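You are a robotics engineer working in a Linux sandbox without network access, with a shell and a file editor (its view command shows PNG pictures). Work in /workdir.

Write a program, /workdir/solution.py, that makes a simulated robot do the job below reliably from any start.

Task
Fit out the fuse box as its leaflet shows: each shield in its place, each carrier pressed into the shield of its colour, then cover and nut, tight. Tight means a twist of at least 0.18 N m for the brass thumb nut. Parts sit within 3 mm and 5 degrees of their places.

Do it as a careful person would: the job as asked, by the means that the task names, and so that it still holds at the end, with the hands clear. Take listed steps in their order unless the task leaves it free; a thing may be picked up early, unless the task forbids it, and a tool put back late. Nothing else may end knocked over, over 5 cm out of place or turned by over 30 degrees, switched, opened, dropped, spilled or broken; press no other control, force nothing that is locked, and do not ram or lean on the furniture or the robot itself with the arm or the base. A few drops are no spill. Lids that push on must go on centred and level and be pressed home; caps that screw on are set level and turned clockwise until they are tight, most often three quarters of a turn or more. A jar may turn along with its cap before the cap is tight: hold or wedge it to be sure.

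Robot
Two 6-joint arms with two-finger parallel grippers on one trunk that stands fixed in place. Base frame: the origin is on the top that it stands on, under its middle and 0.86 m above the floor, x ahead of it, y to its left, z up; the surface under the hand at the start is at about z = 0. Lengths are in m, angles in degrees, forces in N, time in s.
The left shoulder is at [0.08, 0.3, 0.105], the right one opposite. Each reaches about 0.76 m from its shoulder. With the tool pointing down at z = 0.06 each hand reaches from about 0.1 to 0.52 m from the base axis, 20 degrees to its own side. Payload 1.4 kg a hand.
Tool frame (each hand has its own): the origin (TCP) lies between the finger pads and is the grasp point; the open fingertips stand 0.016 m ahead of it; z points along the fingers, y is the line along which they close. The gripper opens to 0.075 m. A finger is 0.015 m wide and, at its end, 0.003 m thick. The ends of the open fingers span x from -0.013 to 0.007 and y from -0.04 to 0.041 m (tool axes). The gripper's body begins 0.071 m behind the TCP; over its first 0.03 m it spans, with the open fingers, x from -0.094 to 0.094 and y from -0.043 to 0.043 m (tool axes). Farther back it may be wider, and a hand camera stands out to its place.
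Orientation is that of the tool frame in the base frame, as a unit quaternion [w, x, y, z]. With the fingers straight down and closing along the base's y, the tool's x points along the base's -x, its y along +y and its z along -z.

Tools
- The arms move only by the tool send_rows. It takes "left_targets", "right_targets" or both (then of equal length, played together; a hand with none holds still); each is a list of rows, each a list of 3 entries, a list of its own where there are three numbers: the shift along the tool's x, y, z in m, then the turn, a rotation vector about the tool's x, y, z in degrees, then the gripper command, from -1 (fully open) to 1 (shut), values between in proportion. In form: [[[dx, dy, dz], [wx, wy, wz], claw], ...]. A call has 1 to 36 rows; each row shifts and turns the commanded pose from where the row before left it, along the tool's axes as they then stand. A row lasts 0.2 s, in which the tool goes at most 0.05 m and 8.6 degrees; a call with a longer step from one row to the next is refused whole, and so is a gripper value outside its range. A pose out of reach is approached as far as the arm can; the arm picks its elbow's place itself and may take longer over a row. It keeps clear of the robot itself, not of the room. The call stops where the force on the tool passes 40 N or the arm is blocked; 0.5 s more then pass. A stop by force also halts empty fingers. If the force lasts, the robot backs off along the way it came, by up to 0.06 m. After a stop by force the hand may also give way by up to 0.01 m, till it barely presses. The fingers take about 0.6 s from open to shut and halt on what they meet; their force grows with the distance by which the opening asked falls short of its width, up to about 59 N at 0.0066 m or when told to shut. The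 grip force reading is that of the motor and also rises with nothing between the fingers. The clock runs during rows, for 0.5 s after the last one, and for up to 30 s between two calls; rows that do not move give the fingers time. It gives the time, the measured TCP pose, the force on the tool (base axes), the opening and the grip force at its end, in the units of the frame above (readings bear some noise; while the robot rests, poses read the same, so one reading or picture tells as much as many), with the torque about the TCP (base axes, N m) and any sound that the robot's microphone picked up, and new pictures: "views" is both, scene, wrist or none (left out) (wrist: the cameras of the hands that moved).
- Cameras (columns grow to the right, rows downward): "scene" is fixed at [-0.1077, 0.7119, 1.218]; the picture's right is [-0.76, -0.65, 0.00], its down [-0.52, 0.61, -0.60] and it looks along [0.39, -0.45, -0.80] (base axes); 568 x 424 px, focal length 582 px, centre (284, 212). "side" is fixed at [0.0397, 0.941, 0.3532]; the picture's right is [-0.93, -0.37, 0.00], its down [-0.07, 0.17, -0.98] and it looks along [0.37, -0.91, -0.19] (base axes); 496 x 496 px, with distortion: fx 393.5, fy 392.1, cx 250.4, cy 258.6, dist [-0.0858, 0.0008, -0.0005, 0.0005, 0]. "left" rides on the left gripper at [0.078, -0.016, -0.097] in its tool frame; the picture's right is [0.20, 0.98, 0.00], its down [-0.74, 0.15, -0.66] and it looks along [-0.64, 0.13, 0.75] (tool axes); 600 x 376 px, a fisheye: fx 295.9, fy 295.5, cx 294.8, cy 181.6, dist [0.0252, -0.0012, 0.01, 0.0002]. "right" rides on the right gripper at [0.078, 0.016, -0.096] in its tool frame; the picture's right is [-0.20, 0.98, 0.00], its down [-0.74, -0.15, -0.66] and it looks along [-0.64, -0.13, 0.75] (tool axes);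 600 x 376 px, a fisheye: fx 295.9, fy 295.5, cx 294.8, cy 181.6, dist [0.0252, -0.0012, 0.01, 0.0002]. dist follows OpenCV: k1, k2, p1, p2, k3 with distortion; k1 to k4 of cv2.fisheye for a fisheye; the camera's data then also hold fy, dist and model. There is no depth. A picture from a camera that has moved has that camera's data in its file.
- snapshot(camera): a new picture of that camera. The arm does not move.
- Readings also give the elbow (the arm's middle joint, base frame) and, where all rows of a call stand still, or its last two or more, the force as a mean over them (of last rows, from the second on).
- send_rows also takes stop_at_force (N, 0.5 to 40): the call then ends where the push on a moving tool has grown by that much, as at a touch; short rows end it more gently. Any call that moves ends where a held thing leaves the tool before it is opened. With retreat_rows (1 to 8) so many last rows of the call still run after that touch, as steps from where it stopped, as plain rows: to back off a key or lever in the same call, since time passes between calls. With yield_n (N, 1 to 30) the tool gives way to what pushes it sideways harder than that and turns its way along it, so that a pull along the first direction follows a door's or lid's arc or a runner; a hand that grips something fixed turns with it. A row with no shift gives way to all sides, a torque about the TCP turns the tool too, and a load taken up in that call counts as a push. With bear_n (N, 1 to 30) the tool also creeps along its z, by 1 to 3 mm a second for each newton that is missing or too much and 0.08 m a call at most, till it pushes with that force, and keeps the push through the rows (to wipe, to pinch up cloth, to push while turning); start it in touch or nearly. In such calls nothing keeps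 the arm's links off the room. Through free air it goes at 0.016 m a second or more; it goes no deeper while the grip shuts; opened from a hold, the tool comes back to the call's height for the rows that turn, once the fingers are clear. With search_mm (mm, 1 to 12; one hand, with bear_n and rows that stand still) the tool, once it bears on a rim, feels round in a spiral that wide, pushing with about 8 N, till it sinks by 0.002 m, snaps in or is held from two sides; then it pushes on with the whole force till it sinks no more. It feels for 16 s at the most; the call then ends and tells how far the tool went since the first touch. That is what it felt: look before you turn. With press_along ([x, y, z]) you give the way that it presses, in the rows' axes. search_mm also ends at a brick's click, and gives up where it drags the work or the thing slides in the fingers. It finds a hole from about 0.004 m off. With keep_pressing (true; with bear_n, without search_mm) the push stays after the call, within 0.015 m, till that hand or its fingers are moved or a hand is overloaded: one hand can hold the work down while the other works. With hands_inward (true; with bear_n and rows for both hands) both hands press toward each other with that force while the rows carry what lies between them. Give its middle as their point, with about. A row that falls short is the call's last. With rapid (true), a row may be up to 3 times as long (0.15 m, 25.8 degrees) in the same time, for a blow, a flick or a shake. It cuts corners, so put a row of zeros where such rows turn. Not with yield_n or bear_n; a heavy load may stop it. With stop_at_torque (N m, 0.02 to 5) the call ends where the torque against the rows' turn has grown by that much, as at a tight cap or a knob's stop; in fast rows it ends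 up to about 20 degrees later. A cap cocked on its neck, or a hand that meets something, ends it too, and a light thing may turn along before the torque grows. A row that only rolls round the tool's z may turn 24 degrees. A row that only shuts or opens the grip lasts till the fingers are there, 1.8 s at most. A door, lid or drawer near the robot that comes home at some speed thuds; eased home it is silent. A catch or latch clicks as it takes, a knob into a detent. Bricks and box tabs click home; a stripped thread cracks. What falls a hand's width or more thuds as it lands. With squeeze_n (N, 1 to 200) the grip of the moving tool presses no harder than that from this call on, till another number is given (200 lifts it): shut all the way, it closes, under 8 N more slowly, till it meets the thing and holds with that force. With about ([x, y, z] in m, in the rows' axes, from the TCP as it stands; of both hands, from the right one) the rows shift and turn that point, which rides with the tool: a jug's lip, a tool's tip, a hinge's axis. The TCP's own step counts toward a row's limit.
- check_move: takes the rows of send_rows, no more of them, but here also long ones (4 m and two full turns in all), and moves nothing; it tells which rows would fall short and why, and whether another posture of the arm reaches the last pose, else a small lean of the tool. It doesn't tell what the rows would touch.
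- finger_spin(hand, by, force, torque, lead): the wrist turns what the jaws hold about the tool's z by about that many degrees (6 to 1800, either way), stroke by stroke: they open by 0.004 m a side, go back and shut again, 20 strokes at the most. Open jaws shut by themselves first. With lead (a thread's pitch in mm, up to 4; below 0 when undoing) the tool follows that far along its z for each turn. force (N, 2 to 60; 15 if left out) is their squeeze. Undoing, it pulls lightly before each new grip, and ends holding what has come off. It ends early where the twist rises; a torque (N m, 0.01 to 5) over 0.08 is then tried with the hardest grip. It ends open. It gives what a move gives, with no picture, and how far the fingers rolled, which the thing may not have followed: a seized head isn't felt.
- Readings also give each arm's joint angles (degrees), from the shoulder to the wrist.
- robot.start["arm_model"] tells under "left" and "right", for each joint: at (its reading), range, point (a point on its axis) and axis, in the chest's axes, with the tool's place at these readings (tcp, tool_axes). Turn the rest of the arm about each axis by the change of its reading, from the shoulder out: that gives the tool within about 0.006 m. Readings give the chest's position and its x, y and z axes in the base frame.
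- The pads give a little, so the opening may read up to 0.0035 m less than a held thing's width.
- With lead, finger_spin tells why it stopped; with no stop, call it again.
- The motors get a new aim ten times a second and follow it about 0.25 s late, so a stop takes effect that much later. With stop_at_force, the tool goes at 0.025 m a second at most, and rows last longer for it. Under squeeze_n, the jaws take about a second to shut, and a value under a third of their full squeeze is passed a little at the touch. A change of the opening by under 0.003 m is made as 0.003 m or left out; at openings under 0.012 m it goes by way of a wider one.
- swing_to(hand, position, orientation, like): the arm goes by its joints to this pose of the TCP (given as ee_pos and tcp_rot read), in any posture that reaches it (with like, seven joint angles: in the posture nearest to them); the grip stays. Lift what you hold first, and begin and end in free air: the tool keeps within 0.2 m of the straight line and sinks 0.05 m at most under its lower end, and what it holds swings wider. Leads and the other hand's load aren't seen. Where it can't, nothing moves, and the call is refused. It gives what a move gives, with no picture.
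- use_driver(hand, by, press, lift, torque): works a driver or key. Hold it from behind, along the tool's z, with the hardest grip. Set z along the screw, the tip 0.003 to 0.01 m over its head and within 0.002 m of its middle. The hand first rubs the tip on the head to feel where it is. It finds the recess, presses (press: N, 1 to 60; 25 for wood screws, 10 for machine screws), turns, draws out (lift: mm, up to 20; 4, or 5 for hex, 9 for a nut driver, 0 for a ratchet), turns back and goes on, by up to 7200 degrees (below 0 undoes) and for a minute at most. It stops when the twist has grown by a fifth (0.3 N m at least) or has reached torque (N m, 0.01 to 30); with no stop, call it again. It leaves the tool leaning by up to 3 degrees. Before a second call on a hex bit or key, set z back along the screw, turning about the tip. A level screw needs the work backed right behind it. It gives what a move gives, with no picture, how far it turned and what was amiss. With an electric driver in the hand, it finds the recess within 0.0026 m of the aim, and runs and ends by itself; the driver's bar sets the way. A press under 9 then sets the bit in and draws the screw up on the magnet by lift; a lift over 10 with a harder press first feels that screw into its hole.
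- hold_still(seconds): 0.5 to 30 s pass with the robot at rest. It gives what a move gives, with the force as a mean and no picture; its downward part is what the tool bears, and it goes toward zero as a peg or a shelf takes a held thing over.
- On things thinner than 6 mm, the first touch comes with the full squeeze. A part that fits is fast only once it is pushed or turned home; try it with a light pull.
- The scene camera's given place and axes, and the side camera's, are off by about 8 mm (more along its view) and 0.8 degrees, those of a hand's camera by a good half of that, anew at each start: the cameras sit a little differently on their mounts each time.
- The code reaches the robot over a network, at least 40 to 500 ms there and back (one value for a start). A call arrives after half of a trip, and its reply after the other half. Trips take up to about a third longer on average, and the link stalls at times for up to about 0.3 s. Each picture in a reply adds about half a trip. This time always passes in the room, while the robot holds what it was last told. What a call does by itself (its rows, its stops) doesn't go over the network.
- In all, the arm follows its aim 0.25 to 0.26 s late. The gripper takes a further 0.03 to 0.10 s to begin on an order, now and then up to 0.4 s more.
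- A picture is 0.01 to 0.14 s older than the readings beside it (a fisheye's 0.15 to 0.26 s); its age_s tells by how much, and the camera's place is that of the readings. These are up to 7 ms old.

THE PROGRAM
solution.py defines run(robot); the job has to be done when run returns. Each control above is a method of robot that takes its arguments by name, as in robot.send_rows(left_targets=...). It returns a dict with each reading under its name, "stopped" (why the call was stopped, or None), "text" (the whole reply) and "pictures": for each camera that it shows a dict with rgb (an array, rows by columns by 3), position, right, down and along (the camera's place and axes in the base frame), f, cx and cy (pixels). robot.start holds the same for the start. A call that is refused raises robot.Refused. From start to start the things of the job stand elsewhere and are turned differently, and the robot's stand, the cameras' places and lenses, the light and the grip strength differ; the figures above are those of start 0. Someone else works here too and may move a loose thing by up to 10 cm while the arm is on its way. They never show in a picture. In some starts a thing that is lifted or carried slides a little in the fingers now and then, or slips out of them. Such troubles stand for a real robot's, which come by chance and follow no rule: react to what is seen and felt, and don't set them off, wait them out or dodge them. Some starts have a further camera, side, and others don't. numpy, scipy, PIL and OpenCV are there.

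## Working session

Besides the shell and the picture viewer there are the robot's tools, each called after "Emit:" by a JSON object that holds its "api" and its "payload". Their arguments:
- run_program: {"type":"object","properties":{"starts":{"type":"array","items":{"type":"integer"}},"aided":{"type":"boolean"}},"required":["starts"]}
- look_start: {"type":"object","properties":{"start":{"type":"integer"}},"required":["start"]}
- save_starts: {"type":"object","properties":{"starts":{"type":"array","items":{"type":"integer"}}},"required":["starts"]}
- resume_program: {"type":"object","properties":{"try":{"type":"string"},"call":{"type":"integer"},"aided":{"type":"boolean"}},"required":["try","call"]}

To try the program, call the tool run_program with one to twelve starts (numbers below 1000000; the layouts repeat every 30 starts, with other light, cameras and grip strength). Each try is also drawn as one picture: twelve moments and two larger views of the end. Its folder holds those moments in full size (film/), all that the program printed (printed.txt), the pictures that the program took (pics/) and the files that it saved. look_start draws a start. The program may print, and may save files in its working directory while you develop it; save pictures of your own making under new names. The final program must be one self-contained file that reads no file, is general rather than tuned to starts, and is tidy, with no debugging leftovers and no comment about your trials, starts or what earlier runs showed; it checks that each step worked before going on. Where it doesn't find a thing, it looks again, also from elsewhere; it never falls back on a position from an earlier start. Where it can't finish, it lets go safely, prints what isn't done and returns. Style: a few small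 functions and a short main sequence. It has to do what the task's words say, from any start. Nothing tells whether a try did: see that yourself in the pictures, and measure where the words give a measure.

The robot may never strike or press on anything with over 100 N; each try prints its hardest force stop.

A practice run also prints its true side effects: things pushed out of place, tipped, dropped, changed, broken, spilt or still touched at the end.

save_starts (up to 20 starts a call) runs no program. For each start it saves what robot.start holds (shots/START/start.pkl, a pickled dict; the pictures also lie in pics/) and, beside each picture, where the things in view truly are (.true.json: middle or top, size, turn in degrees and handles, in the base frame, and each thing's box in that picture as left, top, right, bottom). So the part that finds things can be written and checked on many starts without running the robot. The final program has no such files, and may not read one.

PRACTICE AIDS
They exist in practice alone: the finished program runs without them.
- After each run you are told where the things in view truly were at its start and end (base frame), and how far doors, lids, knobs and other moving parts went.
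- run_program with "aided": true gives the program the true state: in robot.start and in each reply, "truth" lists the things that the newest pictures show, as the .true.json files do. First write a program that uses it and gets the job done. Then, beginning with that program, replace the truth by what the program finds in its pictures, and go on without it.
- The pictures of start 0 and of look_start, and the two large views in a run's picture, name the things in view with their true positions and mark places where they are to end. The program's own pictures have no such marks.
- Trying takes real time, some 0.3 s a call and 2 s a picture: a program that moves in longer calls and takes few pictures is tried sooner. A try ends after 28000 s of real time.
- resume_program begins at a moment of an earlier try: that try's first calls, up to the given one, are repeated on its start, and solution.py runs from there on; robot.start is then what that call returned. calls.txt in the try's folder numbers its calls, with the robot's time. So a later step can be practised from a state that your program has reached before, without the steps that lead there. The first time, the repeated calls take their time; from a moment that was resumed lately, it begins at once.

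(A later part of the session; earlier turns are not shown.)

```bash
cd /workdir/dev; cat src/f_steps.py src/g_job.py; cat harness.py build.sh
```

```text
# ---------------------------------------------------------------- taking and setting down

Grip = namedtuple("Grip", "depth width margin squeeze")
GRIPS = {SHIELD: Grip(6.5, 46, 7, 25), CARRIER: Grip(15, 44, 7, 50), COVER: Grip(22, 59, 16, 20),
         NUT: Grip(9, 25, 11, 20)}
PARKING = {"left": shift(240, 340, 320) @ pointing_down(0, 50), "right": shift(240, -250, 320) @ pointing_down(0, 50)}
HELD = (2, 0.3, 2, 0.2, 1.5, 0.2)   # how far a held thing may lie from its guess
NEAR = (3, 3, 1.5, 0.7, 0.7, 2)     # and one that was measured before
KNOWN = (0.5, 1, 0.5, 0.3, 0.3, 0.5)    # and one that was measured from nearly the same posture


def facing(arm, shape, pose):
    """The pose set level, and the round nut turned as suits the arm."""
    return flat(*pose[:3, 3], {"left": -90, "right": 165}[arm.side] if shape is NUT else heading(pose))


def holding(arm, shape, *places):
    """The tool's pose on such a thing, with the least tilt that reaches all the places; else None."""
    tilts = range(0, 26 if shape is CARRIER else 16, 2)
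    if shape is NUT and arm.side == "right":        # it lies near the shoulder, so the hand leans away from that
        tilts = range(-15, 16, 5)
    for tilt in tilts:
        grip = (shift(z=shape.size[2] - GRIPS[shape].depth) @ pointing_down(180 * (arm.side == "right"), tilt)
                @ shift(z=-TIP))
        if all(arm.reaches(shift(z=up) @ facing(arm, shape, place) @ grip) for place in places for up in (0, 34)):
            return grip
    return None


def squared(grasp):
    """A thing's pose in the tool's frame once the fingers have centred and squared it."""
    pitch = np.degrees(np.arctan2(grasp[0, 2], grasp[2, 2]))
    return shift(grasp[0, 3], 0, grasp[2, 3]) @ turn(y=pitch) @ turn(z=180 * (grasp[1, 1] < 0))


class Bench:
    """The two arms, what is known of the things, and the handling that all steps share."""

    def __init__(self, robot):
        self.arms = self.left, self.right = Arm(robot, "left"), Arm(robot, "right")
        self.things, self.spots, self.claimed = [], [], []
        self.base = None

    def look_round(self):
        self.things = survey(self.arms)
        self.spots = [thing.pose for thing in self.things if thing.shape is SHIELD]
        self.base = self.claim(BASE)

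    def claim(self, shape, colour=""):
        """Such a thing that no step has had yet, the one nearest to the left shoulder."""
        free = [thing for thing in self.things
                if (thing.shape, thing.colour) == (shape, colour) and thing not in self.claimed]
        if not free:
            free = [Thing(shape, colour, shift(280, 200 if shape in (BASE, COVER) else -150))]
            self.find(free[0])
            self.things += free
        self.claimed.append(min(free, key=lambda thing: apart(thing.pose, shift(*self.left.points[0]))))
        return self.claimed[-1]

    def find(self, thing):
        """Looks for a thing from over its last place, then from all the lookouts, then from beside them."""
        outlooks = [(arm, shift(x + 30 * k, y, z + 15 * k) @ pointing_down(yaw - 20 * k, tilt)) for k in (0, 1)
                    for arm, (x, y, z, yaw, tilt) in sorted(
                        ((arm, lookout) for arm in self.arms for lookout in LOOKOUTS[arm.side]),
                        key=lambda pair: apart(shift(*pair[1][:2]), thing.pose))]
        arm = self.left if thing.pose[1, 3] > -110 else self.right
        above = flat(*thing.pose[:2, 3], 135, -50 if arm is self.left else 10) @ pointing_down()
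        for arm, pose in [(arm, above)] + outlooks:
            try:
                self.go(arm, pose, exact=False)
            except Stuck:
                continue
            found = [seen.fit.pose for seen in sightings(
                self.look(arm), [(thing.shape, floor) for floor in {thing.shape.floor, DECK, DECK + 45}])
                if seen.colour == thing.colour and seen.fit.score > 0.52 and not any(
                    other is not thing and other.shape is thing.shape and apart(other.pose, seen.fit.pose) < 15
                    for other in self.things)]
            note('find', thing, arm.side, [p[:3, 3] for p in found])  # DEV
            if found:
                self.shift_with(thing, level(min(found, key=lambda pose: apart(pose, thing.pose))))
                return
        raise Stuck(f"the {thing} is nowhere to be seen")

    def shift_with(self, thing, pose):
        """Notes a thing's new place, and that of the parts on it if it is the base."""
        move = pose @ inv(thing.pose)
        parts = [other for other in self.things if thing.shape is BASE and other.pose[2, 3] > 20
                 and within(*(inv(thing.pose) @ other.pose)[:2, 3], 110, 10)]
        for other in {thing, *parts}:
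            other.pose = move @ other.pose

    def go(self, arm, pose, exact=True):
        """Parks the other arm, and takes this one to the pose."""
        for other in self.arms:
            if other is not arm and apart(other.pose(), PARKING[other.side]) > 15:
                other.travel(PARKING[other.side], exact=False)
        arm.travel(pose, exact=exact)

    def refit(self, view, thing, doubt, span=0, least=0.4):
        """Measures a thing anew where it is expected to stand."""
        view.blockers = [(other.shape, other.pose) for other in self.things
                         if other is not thing and apart(other.pose, thing.pose) < 170]
        fit = view.fit(thing.shape, level(thing.pose), doubt, span, (-2, 0, 2))
        note('   ', thing, '%.2f' % fit.score, fit.count, between(thing.pose, fit.pose))  # DEV
        show(view, thing.shape, fit.pose)  # DEV
        if fit.score < least:
            raise Amiss(f"the {thing} is not where it should be", thing)
        thing.pose = fit.pose

    def look(self, arm):
        """A view through the hand's camera; it also tells how a held thing lies in the fingers now."""
        view, thing = arm.look(), arm.load
        if thing:
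            guess = arm.pose() @ squared(arm.grasp)
            fits = [view.fit(thing.shape, guess, HELD)]
            if fits[0].score < 0.42:
                fits += [view.fit(thing.shape, arm.pose() @ twist((x, 0, z, 0, pitch, 0)) @ squared(arm.grasp), HELD)
                         for x in (-4, 0, 4) for z in (0, 3, 6, 9) for pitch in (-12, -6, 0, 6, 12)]
            fit = max(fits, key=lambda fit: fit.score + 0.05 * (fit is fits[0]))
            note('    held', thing, '%.2f' % fit.score, len(fits), between(guess, fit.pose))  # DEV
            show(view, thing.shape, fit.pose)  # DEV
            thing.pose, arm.grasp = fit.pose, inv(arm.pose()) @ fit.pose
            view.mask_fingers()
        return view

    def take(self, arm, thing, place):
        """Grips the thing in a way that also reaches the place."""
        grip, (depth, width, margin, squeeze) = holding(arm, thing.shape, thing.pose, place), GRIPS[thing.shape]
        if grip is None:
            raise Stuck(f"the {thing} is out of reach")
        note('take', thing, arm.side, 'tilt %.0f' % np.degrees(np.arcsin(abs(grip[0, 2]))), thing.pose[:3, 3])  # DEV
        thing.pose, arm.opening = facing(arm, thing.shape, thing.pose), width + margin
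        self.go(arm, shift(z=depth + 18) @ thing.pose @ grip)
        for span, heights in (12, (depth + 12, depth + 7)), (0, (depth + 3, depth / 2, 0)):
            self.refit(self.look(arm), thing, FINE, span)
            for height in heights:
                arm.steer(shift(z=height) @ level(thing.pose) @ grip)
        arm.grip(0, squeeze_n=squeeze)
        note('   width %.1f' % arm.width)  # DEV
        if abs(arm.width - width) > 3.5:
            arm.grip(width + margin)
            raise Amiss(f"the fingers did not close well on the {thing}", thing)
        arm.load, arm.grasp, arm.source = thing, inv(arm.pose()) @ thing.pose, thing.pose

    def line_up(self, arm, anchor, seat, rim, doubt=NEAR):
        """Brings the held thing straight over its seat on the anchor, to just above the rim that it has to pass."""
        arm.rise(30)
        self.go(arm, level(anchor.pose) @ seat @ shift(z=rim + 18) @ inv(arm.grasp))
        for span, least, heights in (12, 0.42, (13, 8)), (0, 0.3, (4.5, 2)):
            self.refit(self.look(arm), anchor, doubt, span, least)
            note('   rel', between(anchor.pose @ seat, arm.load.pose), true_rel(arm.load, anchor, seat))  # DEV
            for height in heights:
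                self.lower(arm, anchor.pose @ seat, rim + height)

    def lower(self, arm, place, height):
        arm.steer(place @ shift(z=height) @ inv(arm.grasp))

    def check_sunk(self, arm, place, height):
        """Raises Amiss unless the held thing has come down to that height over its place."""
        note('   down', between(place, arm.pose() @ arm.grasp), arm.force, sounds())  # DEV
        if between(place, arm.pose() @ arm.grasp)[2] > height:
            raise Amiss(f"the {arm.load} is caught on an edge")

    def let_go(self, arm):
        thing, arm.load = arm.load, None
        thing.pose = arm.pose() @ arm.grasp
        arm.grip(GRIPS[thing.shape].width + GRIPS[thing.shape].margin)
        arm.rise(25)

    def set_down(self, arm, place):
        """Sets the held thing on a bare place."""
        arm.rise(30)
        self.go(arm, shift(z=18) @ place @ inv(arm.grasp))
        self.look(arm)
        for height in (10, 4):
            self.lower(arm, place, height)
        arm.press(2)
        self.let_go(arm)

    def plug(self, arm, shield):
        """Puts the held carrier's blades into the shield."""
        self.line_up(arm, shield, np.eye(4), 12)
        self.lower(arm, shield.pose, 3)
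        self.check_sunk(arm, shield.pose, 7)

    def pass_on(self, thing):
        """The right hand leaves the thing within the left one's reach: a carrier in the last way, else in the tray."""
        arm = self.right
        if thing.shape is CARRIER:
            shield = max((other for other in self.things if other.shape is SHIELD),
                         key=lambda other: (inv(self.base.pose) @ other.pose)[0, 3])
            if not arm.load:
                self.take(arm, thing, shield.pose)
            self.plug(arm, shield)
            rest = -2 if thing.colour == shield.colour else SEATED      # only its own colour meets the clip
            self.lower(arm, shield.pose, rest + 2)
            self.let_go(arm)
            thing.pose = shield.pose @ shift(z=rest)
            return
        spots = [facing(arm, thing.shape, spot) for spot in self.spots
                 if all(apart(spot, other.pose) > 45 for other in self.things)
                 and all(holding(hand, thing.shape, spot) is not None for hand in self.arms)]
        if not spots:
            raise Stuck(f"there is no free spot to hand the {thing} over")
        spot = min(spots, key=lambda spot: spot[0, 3])
        if not arm.load:
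            self.take(arm, thing, spot)
        self.set_down(arm, spot)

    def fetch(self, thing, place):
        """Gets the thing into the left hand."""
        if not self.left.load:
            if self.right.load or holding(self.left, thing.shape, thing.pose, place) is None:
                self.pass_on(thing)
            self.take(self.left, thing, place)

    def persist(self, step, *things):
        """Runs a step till it works, and looks again for whatever goes missing in it."""
        lost = None
        for _ in range(8):
            try:
                if lost:
                    self.find(lost)
                    lost = None
                return step(self, *things)
            except Amiss as trouble:
                print(f"Trying again: {trouble}.")
                note('AMISS', trouble)  # DEV
                lost = trouble.lost or lost
        raise Stuck(f"the {things[0]} would not go into its place")

    def withdraw(self):
        for arm in self.arms:
            try:
                if arm.load:
                    self.set_down(arm, arm.source)
                arm.travel(PARKING[arm.side], exact=False)
            except (Amiss, Stuck) as trouble:
                print(f"While withdrawing: {trouble}.")


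# ---------------------------------------------------------------- the steps of the leaflet

def is_at(thing, place, height):
    return apart(thing.pose, place) < 4.5 and between(place, thing.pose)[2] < height


def check_seated(bench, thing, seat, most):
    """Looks whether a thing that was just let go sits level in its seat on the base."""
    view = bench.look(bench.left)
    bench.refit(view, thing, (3, 3, 3, 3, 3, 3), 8, 0.3)
    bench.refit(view, bench.base, NEAR, 0, 0.3)
    offset = inv(bench.base.pose @ seat) @ thing.pose
    note('PLACED', thing, between(np.eye(4), offset), true_rel(thing, bench.base, seat))  # DEV
    if slant(offset) > 3 or not is_at(thing, bench.base.pose @ seat, most):
        raise Amiss(f"the {thing} does not sit in its place")


def fit_shield(bench, shield, x):
    arm, base, seat = bench.left, bench.base, shift(x=x)
    bench.fetch(shield, base.pose @ seat)
    bench.line_up(arm, base, seat, 4)
    bench.lower(arm, base.pose @ seat, 0)
    arm.press(3)
    bench.check_sunk(arm, base.pose @ seat, 2.8)
    bench.let_go(arm)
    check_seated(bench, shield, seat, 3)


def fit_carrier(bench, carrier, shield):
    arm = bench.left
    bench.fetch(carrier, shield.pose)
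    if not is_at(carrier, shield.pose, 4):          # one that is in its clip would lift the base if pulled
        bench.plug(arm, shield)
    for force in (27, 32):
        reply = arm.slide(*[(0, 0, -down) for down in np.arange(2, 36, 1.5)], stop_at_force=force)
        snapped = "snap" in str(reply.get("heard"))
        note('   pushed', between(shield.pose, arm.pose() @ arm.grasp), arm.force, reply.get("heard"))  # DEV
        if snapped:
            break
    bench.let_go(arm)
    carrier.pose = shield.pose @ shift(z=SEATED + 2)
    bench.refit(bench.look(arm), carrier, (1, 1, 4, 1, 1, 1), 0, 0.2)
    note('PLACED', carrier, between(shield.pose, carrier.pose), true_rel(carrier, shield, np.eye(4)))  # DEV
    if not is_at(carrier, shield.pose, SEATED + (4.5 if snapped else 2)):
        raise Amiss(f"the {carrier} is not home")


def fit_cover(bench, cover):
    arm, base, seat = bench.left, bench.base, np.eye(4)
    if not arm.load:                                # the cover will hide the stud, so it is measured first
        arm.opening = OPEN
        bench.go(arm, level(base.pose) @ shift(z=82) @ pointing_down())
        bench.refit(bench.look(arm), base, NEAR, 12)
    bench.fetch(cover, base.pose)
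    bench.line_up(arm, base, seat, 38, KNOWN)
    for height in (34, 28, 23, 19, 15, 12, 3):
        bench.lower(arm, base.pose, height)
        bench.check_sunk(arm, base.pose, height + 4)
    arm.press(4)
    bench.check_sunk(arm, base.pose, 2.5)
    bench.let_go(arm)
    check_seated(bench, cover, seat, 2.5)


def start_nut(bench, nut):
    """Sets the nut on the stud and turns it till a light pull shows that the thread has taken it."""
    arm, base, seat = bench.left, bench.base, shift(z=COVER.size[2])
    bench.fetch(nut, base.pose @ seat)
    bench.line_up(arm, base, seat, 7.5, KNOWN)
    bench.lower(arm, base.pose @ seat, 6)
    arm.press(3)
    arm.renew_command()
    note('   set', between(base.pose @ seat, arm.pose() @ arm.grasp), arm.force)  # DEV
    arm.follow([base.pose @ seat @ flat(0, 0, 5.5, -yaw) @ inv(arm.grasp) for yaw in range(5, 41, 5)])
    before = arm.pose()[2, 3]  # DEV
    arm.slide((0, 0, 4), (0, 0, 8))
    note('   pull', arm.pose()[2, 3] - before, arm.force)  # DEV
    if arm.force[2] > -4.5:
        raise Amiss("the thread has not taken the nut")
    arm.slide((0, 0, -4), (0, 0, -7))
    arm.load, nut.pose = None, base.pose @ seat @ shift(z=6.5)


def fit_nut(bench, nut):
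    """Runs the nut down stroke by stroke, then tightens it slowly with a firm grip."""
    arm, seat = bench.left, level(bench.base.pose) @ shift(z=COVER.size[2])
    opening = GRIPS[NUT].width + GRIPS[NUT].margin
    if arm.load or not is_at(nut, seat, 10):
        start_nut(bench, nut)
        seat = level(bench.base.pose) @ shift(z=COVER.size[2])

    def arc(first, last, step):
        tool = shift(z=max(0, between(seat, nut.pose)[2]) / 2 + 5) @ pointing_down() @ shift(z=-TIP)
        return [seat @ turn(z=yaw) @ tool for yaw in np.linspace(first, last, int(abs(first - last) / step) + 2)]

    def yaw_now():
        return heading(inv(seat) @ arm.pose() @ pointing_down())

    arm.grip(opening)
    if apart(arm.pose(), seat) > 8:
        bench.go(arm, arc(0, 0, 1)[0])
    first = next((yaw for yaw in (135, 105, 75) if arm.clears(arc(yaw_now(), yaw + 8, 15))), 45)
    last = next((yaw for yaw in (-45, -30, -15) if arm.clears(arc(yaw_now(), yaw - 8, 15))), 0)
    note('   strokes', first, last)  # DEV
    near_end = False
    for _ in range(3400 // (first - last)):
        arm.follow(arc(yaw_now(), first, 20), rapid=True)
        arm.steer(arm.goal)
        bench.refit(bench.look(arm), nut, (1, 1, 3, 0.5, 0.5, 1), 0, 0.25)
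        arm.grip(0, squeeze_n=50 if near_end else 30)
        if abs(arm.width - GRIPS[NUT].width) > 3.5:
            arm.grip(opening)
            raise Amiss("the fingers did not close well on the nut", nut)
        reply = arm.follow(arc(first, last, 3 if near_end else 15), rapid=not near_end,
                           stop_at_torque=TIGHT if near_end else 0.2)
        resists = "torque" in (reply["stopped"] or "")
        note('   stroke', between(seat, nut.pose)[:3], resists, near_end, reply["left_moment"], reply.get("heard"), true_rel(nut, bench.base, shift(z=44.5)))  # DEV
        arm.grip(opening)
        if resists:
            arm.renew_command()
        if resists and near_end and is_at(nut, seat, 2.5):
            arm.rise(30)
            return
        near_end = resists
    raise Stuck("the nut does not come tight")


def run(robot):
    bench = Bench(robot)
    to_do = [f"{part} {way}" for part in ("shield", "carrier") for way in range(1, 7)] + ["cover", "nut"]
    try:
        bench.look_round()
        save_state('survey', bench)  # DEV
        shields = []
        for way, (colour, x) in enumerate(WAYS, 1):
            shields.append(bench.claim(SHIELD, colour))
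            bench.persist(fit_shield, shields[-1], x)
            to_do.remove(f"shield {way}")
        save_state('shields', bench)  # DEV
        for way in (3, 2, 1, 5, 4, 6):      # no carrier on the camera's side of the next one, where that can be helped
            bench.persist(fit_carrier, bench.claim(CARRIER, WAYS[way - 1][0]), shields[way - 1])
            to_do.remove(f"carrier {way}")
        save_state('carriers', bench)  # DEV
        for name, shape, step in ("cover", COVER, fit_cover), ("nut", NUT, fit_nut):
            bench.persist(step, bench.claim(shape))
            to_do.remove(name)
            save_state(name, bench)  # DEV
    except (Amiss, Stuck, robot.Refused) as trouble:
        print(f"Stopped: {trouble}.")
    bench.withdraw()
    print("Not done: " + ", ".join(to_do) + "." if to_do else "The fuse box is fitted out.")

# practice only: records every call of the robot
import pickle as _pickle, time as _time, traceback as _tb, io as _io, os as _os
np.set_printoptions(precision=1,suppress=True,linewidth=200)
class Recorder:
    def __init__(s,robot):
        s._r=robot;s.start=robot.start;s.Refused=robot.Refused;s.log=[('start',{},robot.start)];s.truth={}
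    def __getattr__(s,name):
        f=getattr(s._r,name)
        def call(**k):
            r=f(**k);s.log.append((name,k,r));return r
        return call
    def save(s):
        out=[]
        for name,k,r in s.log:
            r=dict(r)
            if name!='start': r['pictures']={c:{a:b for a,b in p.items() if a!='rgb'} for c,p in r.get('pictures',{}).items()}
            out.append((name,k,r))
        _pickle.dump(out,open('log.pkl','wb'))
def save_state(name,obj):
    class P(_pickle.Pickler):
        def persistent_id(s,o):
            if isinstance(o,Shape): return NAMES.get(o)
            if isinstance(o,Recorder): return 'robot'
            if isinstance(o,type) and o.__name__ in globals() and globals()[o.__name__] is o and o.__module__==Shape.__module__: return 'class '+o.__name__
    P(open(name+'.state','wb')).dump(obj);note('state',name,'after call',len(REC.log)-1)
def load_state(path,robot):
    class U(_pickle.Unpickler):
        def persistent_load(s,k):
            return robot if k=='robot' else globals()[k[6:]] if k.startswith('class ') else {n:S for S,n in NAMES.items()}[k]
    return U(open('/workdir/runs/'+path+'.state','rb')).load()
def note(*a):
    with open('notes.txt','a') as f: print('[%d]'%(len(REC.log)-1),*a,file=f)
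_main=run
def run(robot):
    global REC
    REC=rec=Recorder(robot);t=_time.time()
    try: _main(rec)
    except Exception: _tb.print_exc()
    finally: rec.save();print('calls',len(rec.log),'cpu',round(_time.process_time()),'real',round(_time.time()-t))
def show(view,S,T):
    if not hasattr(view,'dev'):
        view.dev=cv2.resize((255*(view.rgb.clip(0,255)/255.)**0.7).astype(np.uint8),None,fx=2,fy=2,interpolation=cv2.INTER_CUBIC)[...,::-1].copy();view.n=len(REC.log)-1
    for u in (view.outline(S,T)[1]+0.5)*2-0.5: cv2.circle(view.dev,tuple(np.rint(u*16).astype(int)),13,(0,255,0),-1,cv2.LINE_AA,4)
    cv2.imwrite('v%03d.jpg'%view.n,view.dev)
def true_rel(thing,anchor,seat):
    for n,k,r in REC.log[::-1]:
        t=[t for t in r.get('truth',[]) if t['name'].endswith('base')]
        if t: base=flat(t[0]['centre'][0]*1000,t[0]['centre'][1]*1000,36,t[0]['yaw'])@shift(y=13.4);break
    else: return ''
    if anchor.shape is SHIELD: seat=shift(x=min((x for _,x in WAYS),key=lambda x:apart(base@shift(x=x),anchor.pose)))
    r=[r for n,k,r in REC.log if r.get('truth')][-1]
    c=[np.r_[between(base@seat,flat(t['centre'][0]*1000,t['centre'][1]*1000,t['foot_top_z'][0]*1000,t.get('yaw',0)))[[0,1,2,5]],t['tilt']] for t in r['truth'] if t['name'].endswith(NAMES[thing.shape]) and t['name'].startswith(thing.colour)]
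    return 'TRUE %s'%min(c,key=lambda v:norm(v[:2])) if c else 'TRUE unseen'
SKIP={'stopped','text','time','pictures','truth','arm_model','chest position','chest axes'}
def sounds():
    r=REC.log[-1][2]
    return [k+': '+str(v) for k,v in r.items() if k not in SKIP and not k.startswith(('left_','right_')) and 'joints allow' not in k]
#!/bin/sh
# build.sh [experiment.py] : library -> dev/sol.py ; practice program -> solution.py
cd /workdir/dev
cat src/*.py | grep -v '# DEV$' > sol.py
cat src/*.py $1 harness.py > ../solution.py
```

```bash
cd /workdir/runs/022_start4; cat printed.txt | tail -30; grep -n "" notes.txt | grep -v "gap" | sed -n '1,400p' | cut -c1-200 | tail -120
```

```text
Trying again: the yellow shield is not where it should be.
Stopped: the yellow shield is nowhere to be seen.
Not done: carrier 1, carrier 2, carrier 4, carrier 5, carrier 6, cover, nut.
calls 365 cpu 167 real 975
131:[138]     held red shield 0.40 61 [ 1.2  0.1  0.1 -0.  -0.1  0. ]
132:[138]     base 0.63 128 [ 0.2 -0.1 -0.3 -0.5  0.2 -0. ]
133:[138]    rel [-1.3  1.  22.9  0.5  0.   0.2] TRUE [-1.4 -0.3 24.   0.   0. ]
136:[141]     held red shield 0.40 61 [-0.   0.1 -0.1 -0.   0.2  0. ]
137:[141]     base 0.67 108 [ 1.8 -1.1 -0.   0.2 -0.1 -0.3]
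138:[141]    rel [-0.6  1.  12.1 -0.1  0.3  0.1] TRUE [-0.4 -0.3 13.  -1.   1. ]
142:[145]    down [ 0.2 -0.1 -1.   0.6 -0.1 -0. ] [ 0.8 -0.5  4.4] []
143:[149]     red shield 0.59 60 [-1.3  0.9  1.1 -0.8  1.3 -0.4]
144:[149]     base 0.70 147 [-0.6  0.9  0.4  0.   0.1  0.1]
145:[149] PLACED red shield [-0.5 -0.1 -0.2 -0.2  1.1 -0.5] TRUE [ 0.6 -1.3  0.   0.   0. ]
146:[149] take white shield right tilt 0 [ 409.4 -115.     4. ]
147:[152]     white shield 0.76 71 [ 0.2 -0.9  0.3 -0.   0.   0.1]
150:[155]     white shield 0.74 71 [-1.4 -0.7  0.2  0.   0.   0.1]
154:[159]    width 45.6
155:[163]     held white shield 0.62 1 [-1.1  0.2 -0.4 -0.   0.3  0. ]
158:[169] take white shield left tilt 0 [263.6 -60.9   5.5]
159:[172]     white shield 0.63 73 [-1.7 -0.6 -0.9 -0.  -0.  -0.4]
162:[175]     white shield 0.57 73 [ 1.3 -0.8  0.4  0.  -0.1  0. ]
166:[179]    width 45.6
167:[183]     held white shield 0.60 1 [ 0.5  0.1 -0.1 -0.   0.1  0. ]
168:[183]     base 0.65 98 [-1.8 -0.5 -0.2  0.3 -0.2  0.4]
169:[183]    rel [ 2.   0.6 24.4  0.4  0.3 -0.3] TRUE [ 1.6 -1.1 25.  -1.   0. ]
172:[186]     held white shield 0.53 1 [-0.1  0.1  0.  -0.   0.1  0. ]
173:[186]     base 0.82 76 [ 0.9  0.1  0.3  0.2  0.1 -0.2]
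174:[186]    rel [-1.9  0.1 11.  -0.3  0.1  0.2] TRUE [-1.4 -1.2 12.   0.   0. ]
178:[190]    down [ 0.1 -0.5 -1.3  0.  -0.2 -0. ] [ 1.4 -2.   4.7] []
179:[194]     white shield 0.78 59 [-1.   0.3  1.3 -0.6  0.8 -0.2]
180:[194]     base 0.75 85 [-0.1 -0.6  0.4 -0.2  0.1 -0. ]
181:[194] PLACED white shield [-0.9  0.4 -0.3 -0.3  0.5 -0.2] TRUE [-0.4 -1.2  0.   0.   0. ]
182:[194] state shields after call 194
183:[194] take white carrier right tilt 10 [ 259.6 -290.4    5. ]
184:[197]     white carrier 0.62 72 [-0.1 -0.6 -0.  -0.  -0.1 -0.2]
187:[200]     white carrier 0.58 72 [ 0.2  0.4 -0.2  0.  -0.1  0.1]
191:[204]    width 43.0
192:[208]     held white carrier 0.58 1 [ 0.1  0.1  0.2 -0.1 -0.8 -0. ]
193:[208]     white shield 0.83 59 [ 2.2 -2.   1.4  0.3 -0.3  0.3]
194:[208]    rel [-2.1 -0.8 28.6  0.2 -1.  -0.1] TRUE [-2.3 -2.3 28.  -1.   1. ]
197:[211]     held white carrier 0.54 1 [ 0.1  0.1  0.2 -0.1  0.1 -0. ]
198:[211]     white shield 0.62 46 [ 0.   0.3  0.8 -0.  -0.1  0.1]
199:[211]    rel [ 1.7  1.  18.6 -0.1 -0.1 -0.3] TRUE [ 1.6 -0.1 18.  -1.   1. ]
203:[214]    down [-1.  -0.6  4.6  0.   0.   0.1] [2.5 2.1 4.5] []
205:[218] take white carrier left tilt 0 [325.4  45.8  36.7]
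206:[221]     white carrier 0.58 72 [-0.7  2.4  2.1  0.1  0.1  0.2]
209:[224]     white carrier 0.63 72 [-0.9  0.7  0.6 -0.  -0.2  0.1]
213:[228]    width 43.3
214:[232]     held white carrier 0.40 61 [-0.1  0.  -0.5  0.   0.4 -0.1]
215:[232]     white shield 0.86 46 [-1.2  1.3 -0.1  0.3 -0.6  0.3]
216:[232]    rel [ 0.2 -4.7 30.1  0.1  0.4 -0.2] TRUE [ 0.7 -4.3 30.  -1.   1. ]
219:[235]     held white carrier 0.40 61 [-0.   0.  -0.1  0.   0.2 -0.1]
220:[235]     white shield 0.87 34 [ 0.1 -0.4  0.1  0.   0.   0.3]
221:[235]    rel [-0.4 -0.  18.9 -0.2  0.3 -0.2] TRUE [-0.5 -0.4 19.  -1.   1. ]
225:[238]    down [-0.2  0.1  4.4  0.2 -0.1 -0.1] [ 1.3 -1.2  3.6] []
226:[239] STOPPED left stopped in row 21 (left hand): the force on the tool changed by as much as was asked; the commanded  43.3 [-0.5 -2.1 14.3]
227:[239]    pushed [ -0.2   0.1 -10.    0.7  -0.2  -0.1] [-0.5 -2.1 14.3] snap
228:[243]     white carrier 0.52 71 [ 0.3 -0.3 -0.2  0.8  0.2 -0.3]
229:[243] PLACED white carrier [ 0.3 -0.3 -7.2  0.8  0.2 -0.3] TRUE [ 0.5 -0.4 -9.   0.   2. ]
230:[246] find yellow carrier right []
231:[248] find yellow carrier right []
232:[250] find yellow carrier right []
233:[252] find yellow carrier right []
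234:[254] find yellow carrier right []
235:[256] find yellow carrier right []
236:[259] find yellow carrier left []
237:[262] find yellow carrier right []
238:[265] find yellow carrier left []
239:[268] find yellow carrier right []
240:[271] find yellow carrier left []
241:[273] find yellow carrier left [array([329.8, 202. ,  12.6])]
242:[273] take yellow carrier left tilt 0 [329.8 202.   12.6]
243:[275]     yellow carrier 0.50 45 [-4.8  2.8 -0.1 -0.  -0.1  0.3]
246:[278]     yellow carrier 0.42 52 [-0.9  1.6 -1.2 -0.  -0.   0.2]
250:[282]    width 44.9
251:[286]     held yellow carrier 0.41 61 [ 8.4 -0.3 -5.   0.1 -6.6  0. ]
252:[286]     yellow shield 0.26 50 [-4.5 -1.3 -1.1  0.3 -0.6  0.2]
253:[286] AMISS the yellow shield is not where it should be
254:[288]     held yellow carrier 0.31 61 [ 0.1 -0.3  0.1  0.1 -0.1  0. ]
255:[288] find yellow shield left []
256:[290]     held yellow carrier 0.30 61 [ 0.1 -0.3  0.1  0.1 -0.2 -0. ]
257:[290] find yellow shield left []
258:[292]     held yellow carrier 0.30 61 [-0.3 -0.3  0.2  0.1  0.1 -0. ]
259:[292] find yellow shield left []
260:[294]     held yellow carrier 0.31 61 [ 0.  -0.3 -0.1  0.1  0.1 -0. ]
261:[294] find yellow shield left []
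262:[296]     held yellow carrier 0.31 61 [-0.  -0.3 -0.3  0.1  0.1 -0. ]
263:[296] find yellow shield left []
264:[298]     held yellow carrier 0.33 61 [-0.8 -0.2  1.6  0.1 -0.3  0. ]
265:[298] find yellow shield left []
266:[301] find yellow shield right []
267:[304]     held yellow carrier 0.39 61 [ 9.1 -0.3 -1.8  0.1 -5.  -0. ]
268:[304] find yellow shield left []
269:[306]     held yellow carrier 0.30 61 [-0.7 -0.2  1.7  0.1  0.3 -0. ]
270:[306] find yellow shield left []
271:[309] find yellow shield right []
272:[311] find yellow shield right []
273:[313] find yellow shield right []
274:[315] find yellow shield right []
275:[317] find yellow shield right []
276:[319] find yellow shield right []
277:[322]     held yellow carrier 0.30 61 [-0.3 -0.3  0.3  0.1  0.3 -0. ]
278:[322] find yellow shield left []
279:[324]     held yellow carrier 0.34 61 [-8.7 -0.3 -0.3  0.1  6.2 -0. ]
280:[324] find yellow shield left []
281:[326]     held yellow carrier 0.36 61 [ 0.5 -0.4 -0.7  0.1  0.1 -0. ]
282:[326] find yellow shield left []
283:[328]     held yellow carrier 0.31 61 [-0.1 -0.4  0.3  0.1 -0.1 -0. ]
284:[328] find yellow shield left []
285:[330]     held yellow carrier 0.27 61 [ 0.3 -0.2  0.2  0.1 -0.6  0. ]
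286:[330] find yellow shield left []
287:[333] find yellow shield right []
288:[336]     held yellow carrier 0.30 61 [ 0.4 -0.3 -0.6  0.1  0.1  0. ]
289:[336] find yellow shield left []
290:[338]     held yellow carrier 0.30 61 [ 0.1 -0.3  0.1  0.1 -0.3 -0. ]
291:[338] find yellow shield left []
292:[341] find yellow shield right []
293:[343] find yellow shield right []
294:[345] find yellow shield right []
295:[347] find yellow shield right []
296:[349] find yellow shield right []
297:[351] find yellow shield right []
298:[356]     held yellow carrier 0.37 61 [-5.7 -0.4  0.1  0.1  6.5 -0. ]
```

```bash
cd /workdir/runs/; for s in 1 3 19; do echo == $s; tail -12 022_start$s/printed.txt | cut -c1-200; grep -v "gap" 022_start$s/notes.txt | cut -c1-200 | tail -32; done; nproc; free -g
```

```text
== 1
Trying again: the left arm was stopped on its way.
Trying again: the left arm was stopped on its way.
Trying again: the left arm was stopped on its way.
Trying again: the left arm was stopped on its way.
Trying again: the left arm was stopped on its way.
Trying again: the left arm was stopped on its way.
Trying again: the left arm was stopped on its way.
Trying again: the left arm was stopped on its way.
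Stopped: the blue carrier would not go into its place.
Not done: carrier 4, carrier 6, cover, nut.
calls 355 cpu 53 real 707
[336]     held red carrier 0.54 1 [-0.1  0.1  0.  -0.   0.1  0. ]
[336]     red shield 0.59 35 [ 0.1  0.3 -0.5  0.   0.   0. ]
[336]    rel [ 0.4 -0.1 20.1 -0.1 -0.2  0.3] TRUE [-0.2  0.4 20.   0.   0. ]
[339]    down [ 0.3  0.   4.3  0.1 -0.1 -0. ] [ 0.  -0.5  5.7] []
[340] STOPPED left stopped in row 18 (left hand): the force on the tool changed by as much as was asked; the commanded  43.2 [ 0.3 -2.3 15.6]
[340]    pushed [ 0.1 -0.6 -9.5  0.5 -0.7  0.3] [ 0.3 -2.3 15.6] snap
[344]     red carrier 0.65 60 [ 0.2 -0.5 -1.3  0.4  0.4  0.1]
[344] PLACED red carrier [ 0.2 -0.5 -8.3  0.4  0.4  0.1] TRUE [-0.2  0.4 -9.   0.   0. ]
[344] take blue carrier left tilt 18 [ 238.2 -182.6    5. ]
[345] STOPPED left out of reach 51.1 [-0.6  3.1 -0.8]
[345] AMISS the left arm was stopped on its way
[345] take blue carrier left tilt 18 [ 238.2 -182.6    5. ]
[346] STOPPED left out of reach 51.1 [-1.9  2.7 -1.3]
[346] AMISS the left arm was stopped on its way
[346] take blue carrier left tilt 18 [ 238.2 -182.6    5. ]
[347] STOPPED left out of reach 51.1 [-0.4  2.5 -0.6]
[347] AMISS the left arm was stopped on its way
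[347] take blue carrier left tilt 18 [ 238.2 -182.6    5. ]
[348] STOPPED left out of reach 51.1 [-1.7  2.5 -1.1]
[348] AMISS the left arm was stopped on its way
[348] take blue carrier left tilt 18 [ 238.2 -182.6    5. ]
[349] STOPPED left out of reach 51.1 [-1.5  2.1 -1.3]
[349] AMISS the left arm was stopped on its way
[349] take blue carrier left tilt 18 [ 238.2 -182.6    5. ]
[350] STOPPED left out of reach 51.1 [-1.4  3.4 -1.7]
[350] AMISS the left arm was stopped on its way
[350] take blue carrier left tilt 18 [ 238.2 -182.6    5. ]
[351] STOPPED left out of reach 51.1 [-0.5  3.1  0. ]
[351] AMISS the left arm was stopped on its way
[351] take blue carrier left tilt 18 [ 238.2 -182.6    5. ]
[352] STOPPED left out of reach 51.1 [-1.3  2.6 -1.2]
[352] AMISS the left arm was stopped on its way
== 3
Trying again: the left arm was stopped on its way.
Trying again: the left arm was stopped on its way.
Trying again: the left arm was stopped on its way.
Trying again: the left arm was stopped on its way.
Trying again: the left arm was stopped on its way.
Trying again: the left arm was stopped on its way.
Trying again: the left arm was stopped on its way.
Trying again: the left arm was stopped on its way.
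Stopped: the white carrier would not go into its place.
Not done: carrier 1, carrier 2, carrier 3, carrier 4, carrier 5, carrier 6, cover, nut.
calls 184 cpu 49 real 346
[165]     held white shield 0.58 1 [ 0.2  0.1 -0.2  0.  -0.7 -0. ]
[165]     base 0.81 73 [-0.2  0.3  0.2 -0.1  0.1 -0.1]
[165]    rel [-0.8 -1.5 12.3 -0.3 -0.9  0.1] TRUE [-1.4 -1.2 13.   0.   1. ]
[169]    down [ 0.4  0.1 -0.9  0.1  0.1 -0. ] [0.1 0.3 2.8] []
[173]     white shield 0.85 60 [-0.4 -0.3  0.8 -0.2  0.7 -0.2]
[173]     base 0.80 87 [ 0.6 -0.7  0.2 -0.1  0.  -0.1]
[173] PLACED white shield [-0.6  0.7 -0.2 -0.1  0.7 -0.1] TRUE [-0.4  0.8  0.   0.   0. ]
[173] state shields after call 173
[173] take white carrier left tilt 16 [ 233.6 -177.8    5. ]
[174] STOPPED left out of reach 52.6 [-1.5  1.7 -1.2]
[174] AMISS the left arm was stopped on its way
[174] take white carrier left tilt 16 [ 233.6 -177.8    5. ]
[175] STOPPED left out of reach 52.6 [-1.4  2.5 -0.7]
[175] AMISS the left arm was stopped on its way
[175] take white carrier left tilt 16 [ 233.6 -177.8    5. ]
[176] STOPPED left out of reach 52.6 [-1.6  2.2 -0.4]
[176] AMISS the left arm was stopped on its way
[176] take white carrier left tilt 16 [ 233.6 -177.8    5. ]
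[177] STOPPED left out of reach 52.6 [-0.7  2.6 -1.4]
[177] AMISS the left arm was stopped on its way
[177] take white carrier left tilt 16 [ 233.6 -177.8    5. ]
[178] STOPPED left out of reach 52.6 [-0.7  1.8 -0.2]
[178] AMISS the left arm was stopped on its way
[178] take white carrier left tilt 16 [ 233.6 -177.8    5. ]
[179] STOPPED left out of reach 52.6 [-1.1  2.7 -1.4]
[179] AMISS the left arm was stopped on its way
[179] take white carrier left tilt 16 [ 233.6 -177.8    5. ]
[180] STOPPED left out of reach 52.6 [-0.4  3.  -1.3]
[180] AMISS the left arm was stopped on its way
[180] take white carrier left tilt 16 [ 233.6 -177.8    5. ]
[181] STOPPED left out of reach 52.6 [-0.2  3.  -0.5]
[181] AMISS the left arm was stopped on its way
== 19
Trying again: the left arm was stopped on its way.
Trying again: the left arm was stopped on its way.
Trying again: the left arm was stopped on its way.
Trying again: the left arm was stopped on its way.
Trying again: the left arm was stopped on its way.
Trying again: the left arm was stopped on its way.
Trying again: the left arm was stopped on its way.
Trying again: the left arm was stopped on its way.
Stopped: the red shield would not go into its place.
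Not done: shield 1, shield 2, shield 3, shield 4, shield 5, shield 6, carrier 1, carrier 2, carrier 3, carrier 4, carrier 5, carrier 6, cover, nut.
calls 40 cpu 44 real 165
[28] found blue carrier [ 195.7 -227.1    5. ] -89 0.87
[28] found red carrier [ 356.3 -223.2    5. ] -89 0.85
[28] found base [260.  134.4  36. ] -88 0.85
[28] found white carrier [ 277.8 -281.1    5. ] -89 0.74
[28] found red carrier [ 275.9 -225.     5. ] -89 0.66
[28] found white carrier [ 196.9 -283.     5. ] -89 0.49
[28] found yellow carrier [ 358.5 -278.3    5. ] -89 0.33
[28] state survey after call 28
[28] take red shield left tilt 0 [ 193.9 -112.9    4. ]
[30] STOPPED left out of reach 52.8 [-0.9  2.8 -1.4]
[30] AMISS the left arm was stopped on its way
[30] take red shield left tilt 0 [ 193.9 -112.9    4. ]
[31] STOPPED left out of reach 52.8 [-1.   2.4 -1.8]
[31] AMISS the left arm was stopped on its way
[31] take red shield left tilt 0 [ 193.9 -112.9    4. ]
[32] STOPPED left out of reach 52.8 [-0.5  3.8 -1.3]
[32] AMISS the left arm was stopped on its way
[32] take red shield left tilt 0 [ 193.9 -112.9    4. ]
[33] STOPPED left out of reach 52.8 [-0.5  2.5 -1.6]
[33] AMISS the left arm was stopped on its way
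[33] take red shield left tilt 0 [ 193.9 -112.9    4. ]
[34] STOPPED left out of reach 52.8 [-1.4  2.1 -1.2]
[34] AMISS the left arm was stopped on its way
[34] take red shield left tilt 0 [ 193.9 -112.9    4. ]
[35] STOPPED left out of reach 52.8 [-0.2 -0.8  0.2]
[35] AMISS the left arm was stopped on its way
[35] take red shield left tilt 0 [ 193.9 -112.9    4. ]
[36] STOPPED left out of reach 52.8 [-1.2  2.5 -1.3]
[36] AMISS the left arm was stopped on its way
[36] take red shield left tilt 0 [ 193.9 -112.9    4. ]
[37] STOPPED left out of reach 52.8 [-0.8  1.9 -1.5]
[37] AMISS the left arm was stopped on its way
2
               total        used        free      shared  buff/cache   available
Mem:               3           0           3           0           0           3
Swap:              0           0           0
```

```bash
cd /workdir/runs/; for s in 1 3 4 19; do echo == $s; grep -E "found|dropped" 022_start$s/notes.txt | cut -c1-100; done; cat ../dev/common.py ../dev/replay.py; ls 022_start4 | head -30; ls 022_start4/pics | head -40
```

```text
== 1
[28] dropped nut [ 181.7 -211.5    4. ] 0.20
[28] dropped white carrier [180.3 222.9   5. ] 0.10
[28] dropped white carrier [261.7   5.8   5. ] 0.07
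[28] dropped white shield [189.3 154.1   4. ] 0.04
[28] dropped blue carrier [321.6 -26.3   5. ] 0.04
[28] dropped red carrier [228.7 225.4   5. ] 0.01
[28] found white shield [340.4 -65.2   4. ] -91 3.69
[28] found white shield [268.9  -8.2   4. ] -91 2.15
[28] found blue shield [341.2  -9.3   4. ] -91 1.83
[28] found red shield [268.1 -63.6   4. ] -91 1.76
[28] found red carrier [ 318.3 -178.4    5. ] -87 1.30
[28] found yellow shield [196.5  -6.9   4. ] -91 1.24
[28] found base [236.3 194.4  36. ] -85 1.05
[28] found red shield [195.4 -62.6   4. ] -91 1.03
[28] found blue carrier [ 238.2 -182.6    5. ] -87 1.00
[28] found white carrier [ 241.  -238.1    5. ] -87 0.94
[28] found white carrier [ 321.3 -233.8    5. ] -87 0.85
[28] found cover [408.3 204.2   0. ] -97 0.76
[28] found red carrier [ 398.9 -174.     5. ] -87 0.66
[28] found yellow carrier [ 401.6 -229.8    5. ] -87 0.50
== 3
[28] dropped white carrier [177.7 166.7   5. ] 0.13
[28] dropped white carrier [182.2 308.3   5. ] 0.03
[28] dropped white shield [183.6 322.3   4. ] -0.01
[28] dropped red carrier [239.6 334.    5. ] -0.01
[28] dropped red carrier [263.5  17.    5. ] -0.02
[28] found blue shield [340.4  55.5   4. ] -88 4.71
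[28] found white shield [268.1  52.9   4. ] -88 4.38
[28] found red shield [197.7  -6.1   4. ] -88 2.49
[28] found red shield [270.2  -2.9   4. ] -88 1.60
[28] found yellow shield [195.6  49.6   4. ] -88 1.60
[28] found white shield [342.3  -0.2   4. ] -88 1.40
[28] found red carrier [ 310.  -117.7    5. ] -87 1.36
[28] found cover [396.9 270.    0. ] -83 1.08
[28] found white carrier [ 314.3 -172.8    5. ] -87 0.94
[28] found white carrier [ 233.6 -177.8    5. ] -87 0.94
[28] found base [231.6 247.8  36. ] -90 0.91
[28] found blue carrier [ 229.7 -122.4    5. ] -87 0.78
[28] found red carrier [ 390.3 -112.9    5. ] -87 0.70
[28] found yellow carrier [ 394.7 -168.5    5. ] -86 0.58
[28] found nut [ 174.9 -154.8    4. ] 36 0.49
== 4
[28] dropped white carrier [283.7 215.6   5. ] 0.48
[28] dropped white carrier [282.2 179.    5. ] 0.28
[28] dropped white carrier [279.2 104.2   5. ] 0.27
[28] dropped white carrier [280.4  49.2   5. ] 0.24
[28] dropped white shield [334.  202.8   4. ] 0.16
[28] dropped white shield [328.   82.2   4. ] 0.15
[28] dropped white carrier [313.6  51.5   5. ] 0.08
[28] dropped white shield [299.1 219.5   4. ] 0.05
[28] dropped white shield [281.7 101.    4. ] 0.03
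[28] dropped white shield [281.9 173.9   4. ] 0.01
[28] dropped white carrier [275.  139.8   5. ] 0.01
[28] found white shield [336.7 -60.1   4. ] -90 2.20
[28] found red shield [ 336.9 -115.4    4. ] -89 2.19
[28] found yellow shield [264.2 -60.4   4. ] -89 1.73
[28] found red shield [ 264.8 -116.1    4. ] -90 1.41
[28] found blue shield [409.  -59.3   4. ] -90 1.40
[28] found base [331.8 139.7  36. ] -92 1.31
[28] found white shield [ 409.4 -115.     4. ] -90 0.94
[28] found white carrier [ 340.3 -291.3    5. ] -91 0.80
[28] found white carrier [ 259.6 -290.4    5. ] -90 0.64
[28] found red carrier [ 339.9 -235.7    5. ] -90 0.64
[28] found red carrier [ 420.3 -236.6    5. ] -91 0.56
[28] found blue carrier [ 259.9 -234.8    5. ] -90 0.44
[28] found cover [473.6 165.2   0. ] -82 0.32
== 19
[28] dropped white shield [211.4  75.9   4. ] 0.20
[28] dropped white shield [158.9  85.9   4. ] 0.01
[28] found white shield [266.1 -57.8   4. ] -90 4.88
[28] found white shield [ 338.5 -113.2    4. ] -90 2.81
[28] found yellow shield [193.7 -57.8   4. ] -90 2.37
[28] found red shield [ 266.2 -113.3    4. ] -90 1.57
[28] found blue shield [338.6 -58.2   4. ] -90 1.53
[28] found cover [382.1 136.    0. ] -91 1.47
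[28] found red shield [ 193.9 -112.9    4. ] -90 1.30
[28] found blue carrier [ 195.7 -227.1    5. ] -89 0.87
[28] found red carrier [ 356.3 -223.2    5. ] -89 0.85
[28] found base [260.  134.4  36. ] -88 0.85
[28] found white carrier [ 277.8 -281.1    5. ] -89 0.74
[28] found red carrier [ 275.9 -225.     5. ] -89 0.66
[28] found white carrier [ 196.9 -283.     5. ] -89 0.49
[28] found yellow carrier [ 358.5 -278.3    5. ] -89 0.33
import sys,time,sol
from sol import *
from replay import *
np.set_printoptions(precision=1,suppress=True,linewidth=200)
def true_things(L,upto=None):
    d={}
    for _,_,r in L[:upto]:
        for x in r.get('truth',[]):
            for S,n in NAMES.items():
                if x['name'].split()[-1]==n:
                    T=flat(x['centre'][0]*1000,x['centre'][1]*1000,S.floor,x['yaw'])@shift(y=13.5*(S is BASE))
                    d.setdefault((x['name'],round(x['centre'][0],2),round(x['centre'][1],2)),Thing(S,x['name'].split()[0] if S in(SHIELD,CARRIER) else '',T))
    return list(d.values())
def survey_shots(run):
    R=Replay(run);arms=[Arm(R,'left'),Arm(R,'right')];out=[]
    for arm in arms:
        shots=[]
        for n,k,r in R.L[1:]:
            if arm.side in r['pictures'] and n=='send_rows' and len(shots)<7:
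                r=arm.note(with_rgb(r));shots.append((r['pictures'][arm.side],arm.angles))
        arm.m0=arm.mount;arm.find_fingers(shots);out+=[(arm,s) for s in shots]
    return R,arms,out
def load_state(path,robot=None):
    class U(pickle.Unpickler):
        def persistent_load(s,k):
            return robot if k=='robot' else getattr(sol,k[6:]) if k.startswith('class ') else {n:S for S,n in NAMES.items()}[k]
    return U(open('/workdir/runs/'+path+'.state','rb')).load()
def shots_of(run,b,first=29):
    """(call, arm, picture, reply) for each picture; the arm is updated to that call"""
    for i,(n,k,r) in enumerate(load_log(run)):
        for a in b.arms:
            if i>=first and a.side+'_ee_pos' in r:
                if a.side in r['pictures']:
                    a.angles=a.zero;a.note(r);yield i,a,with_rgb(r)['pictures'][a.side],r
import pickle,cv2,os,numpy as np
class End(Exception): pass
def load_log(run):
    d=f'/workdir/runs/{run}';L=pickle.load(open(d+'/log.pkl','rb'))
    files=sorted(f for f in os.listdir(d+'/pics') if f.endswith('.png') and not f.startswith('000'))
    k=len(files)-sum(len(r['pictures']) for _,_,r in L[1:])
    for name,kw,r in L[1:]:
        for c in sorted(r['pictures']):
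            assert files[k].endswith(c+'.png'),(files[k],c)
            r['pictures'][c]['file']=f'{d}/pics/{files[k]}';k+=1
    return L
def with_rgb(r):
    r=dict(r);r['pictures']={c:({**p,'rgb':cv2.imread(p['file'])[...,::-1].copy()} if 'file' in p else p) for c,p in r['pictures'].items()};return r
class Replay:
    Refused=End
    def __init__(s,run): s.L=load_log(run);s.start=s.L[0][2];s.k=0
    def __getattr__(s,name):
        def call(**k):
            s.k+=1
            if s.k>=len(s.L): raise End('log ended')
            n,kw,r=s.L[s.k]
            if n!=name or set(kw)!=set(k): raise End(f'call {s.k}: {n} {list(kw)} in the log, {name} {list(k)} now')
            return with_rgb(r)
        return call
def draw(view,items,z=2,g=0.7):
    im=cv2.resize((255*(view.rgb.clip(0,255)/255.)**g).astype(np.uint8),None,fx=z,fy=z,interpolation=cv2.INTER_CUBIC)
    for it in items:
        S,T=it[:2];px=view.outline(S,T)[1]
        for u in (px+0.5)*z-0.5: cv2.circle(im,tuple(np.rint(u*16).astype(int)),int(5*z+3),(0,255,0),-1,cv2.LINE_AA,4)
        if len(it)>2 and len(px): cv2.putText(im,it[2],tuple((px.min(0)*z).astype(int)),0,0.45,(255,0,255),1)
    return im
def sheet(ims,cols,out='/workdir/dev/t.png'):
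    H=max(a.shape[0] for a in ims);W=max(a.shape[1] for a in ims);S=np.zeros((-(-len(ims)//cols)*H,cols*W,3),np.uint8)
    for k,a in enumerate(ims): S[k//cols*H:k//cols*H+a.shape[0],k%cols*W:k%cols*W+a.shape[1]]=a
    cv2.imwrite(out,S[...,::-1])
calls.txt
film
film.png
log.pkl
notes.txt
pics
printed.txt
shields.state
solution.py
survey.state
v031.jpg
v034.jpg
v042.jpg
v045.jpg
v053.jpg
v055.jpg
v058.jpg
v066.jpg
v069.jpg
v077.jpg
v079.jpg
v082.jpg
v090.jpg
v093.jpg
v101.jpg
v103.jpg
v106.jpg
v114.jpg
v117.jpg
v125.jpg
000_left.json
000_left.png
000_right.json
000_right.png
000_scene.json
000_scene.png
000_side.json
000_side.png
002_left.json
002_left.png
004_left.json
004_left.png
007_left.json
007_left.png
010_left.json
010_left.png
012_left.json
012_left.png
015_left.json
015_left.png
017_left.json
017_left.png
020_right.json
020_right.png
022_right.json
022_right.png
025_right.json
025_right.png
027_right.json
027_right.png
030_right.json
030_right.png
032_right.json
032_right.png
035_right.json
035_right.png
039_left.json
039_left.png
043_left.json
043_left.png
```

```bash
cd /workdir/runs/022_start4; cat ../../dev/mont.py; python3 ../../dev/mont.py /workdir/dev/t.png 1 2 pics/020_right.png pics/022_right.png pics/025_right.png pics/035_right.png pics/000_right.png pics/000_scene.png
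```

```text
import sys,cv2,numpy as np
# mont.py out scale cols files...
out,s,c=sys.argv[1],float(sys.argv[2]),int(sys.argv[3])
ims=[]
for f in sys.argv[4:]:
    a=cv2.imread(f); a=cv2.resize(a,None,fx=s,fy=s,interpolation=cv2.INTER_CUBIC if s>1 else cv2.INTER_AREA)
    cv2.putText(a,f.split('/')[-1][:-4],(5,a.shape[0]-8),0,0.5,(0,255,0),1); ims.append(a)
H=max(a.shape[0] for a in ims);W=max(a.shape[1] for a in ims)
S=np.zeros((-(-len(ims)//c)*H,c*W,3),np.uint8)
for k,a in enumerate(ims): S[k//c*H:k//c*H+a.shape[0],k%c*W:k%c*W+a.shape[1]]=a
cv2.imwrite(out,S)
```

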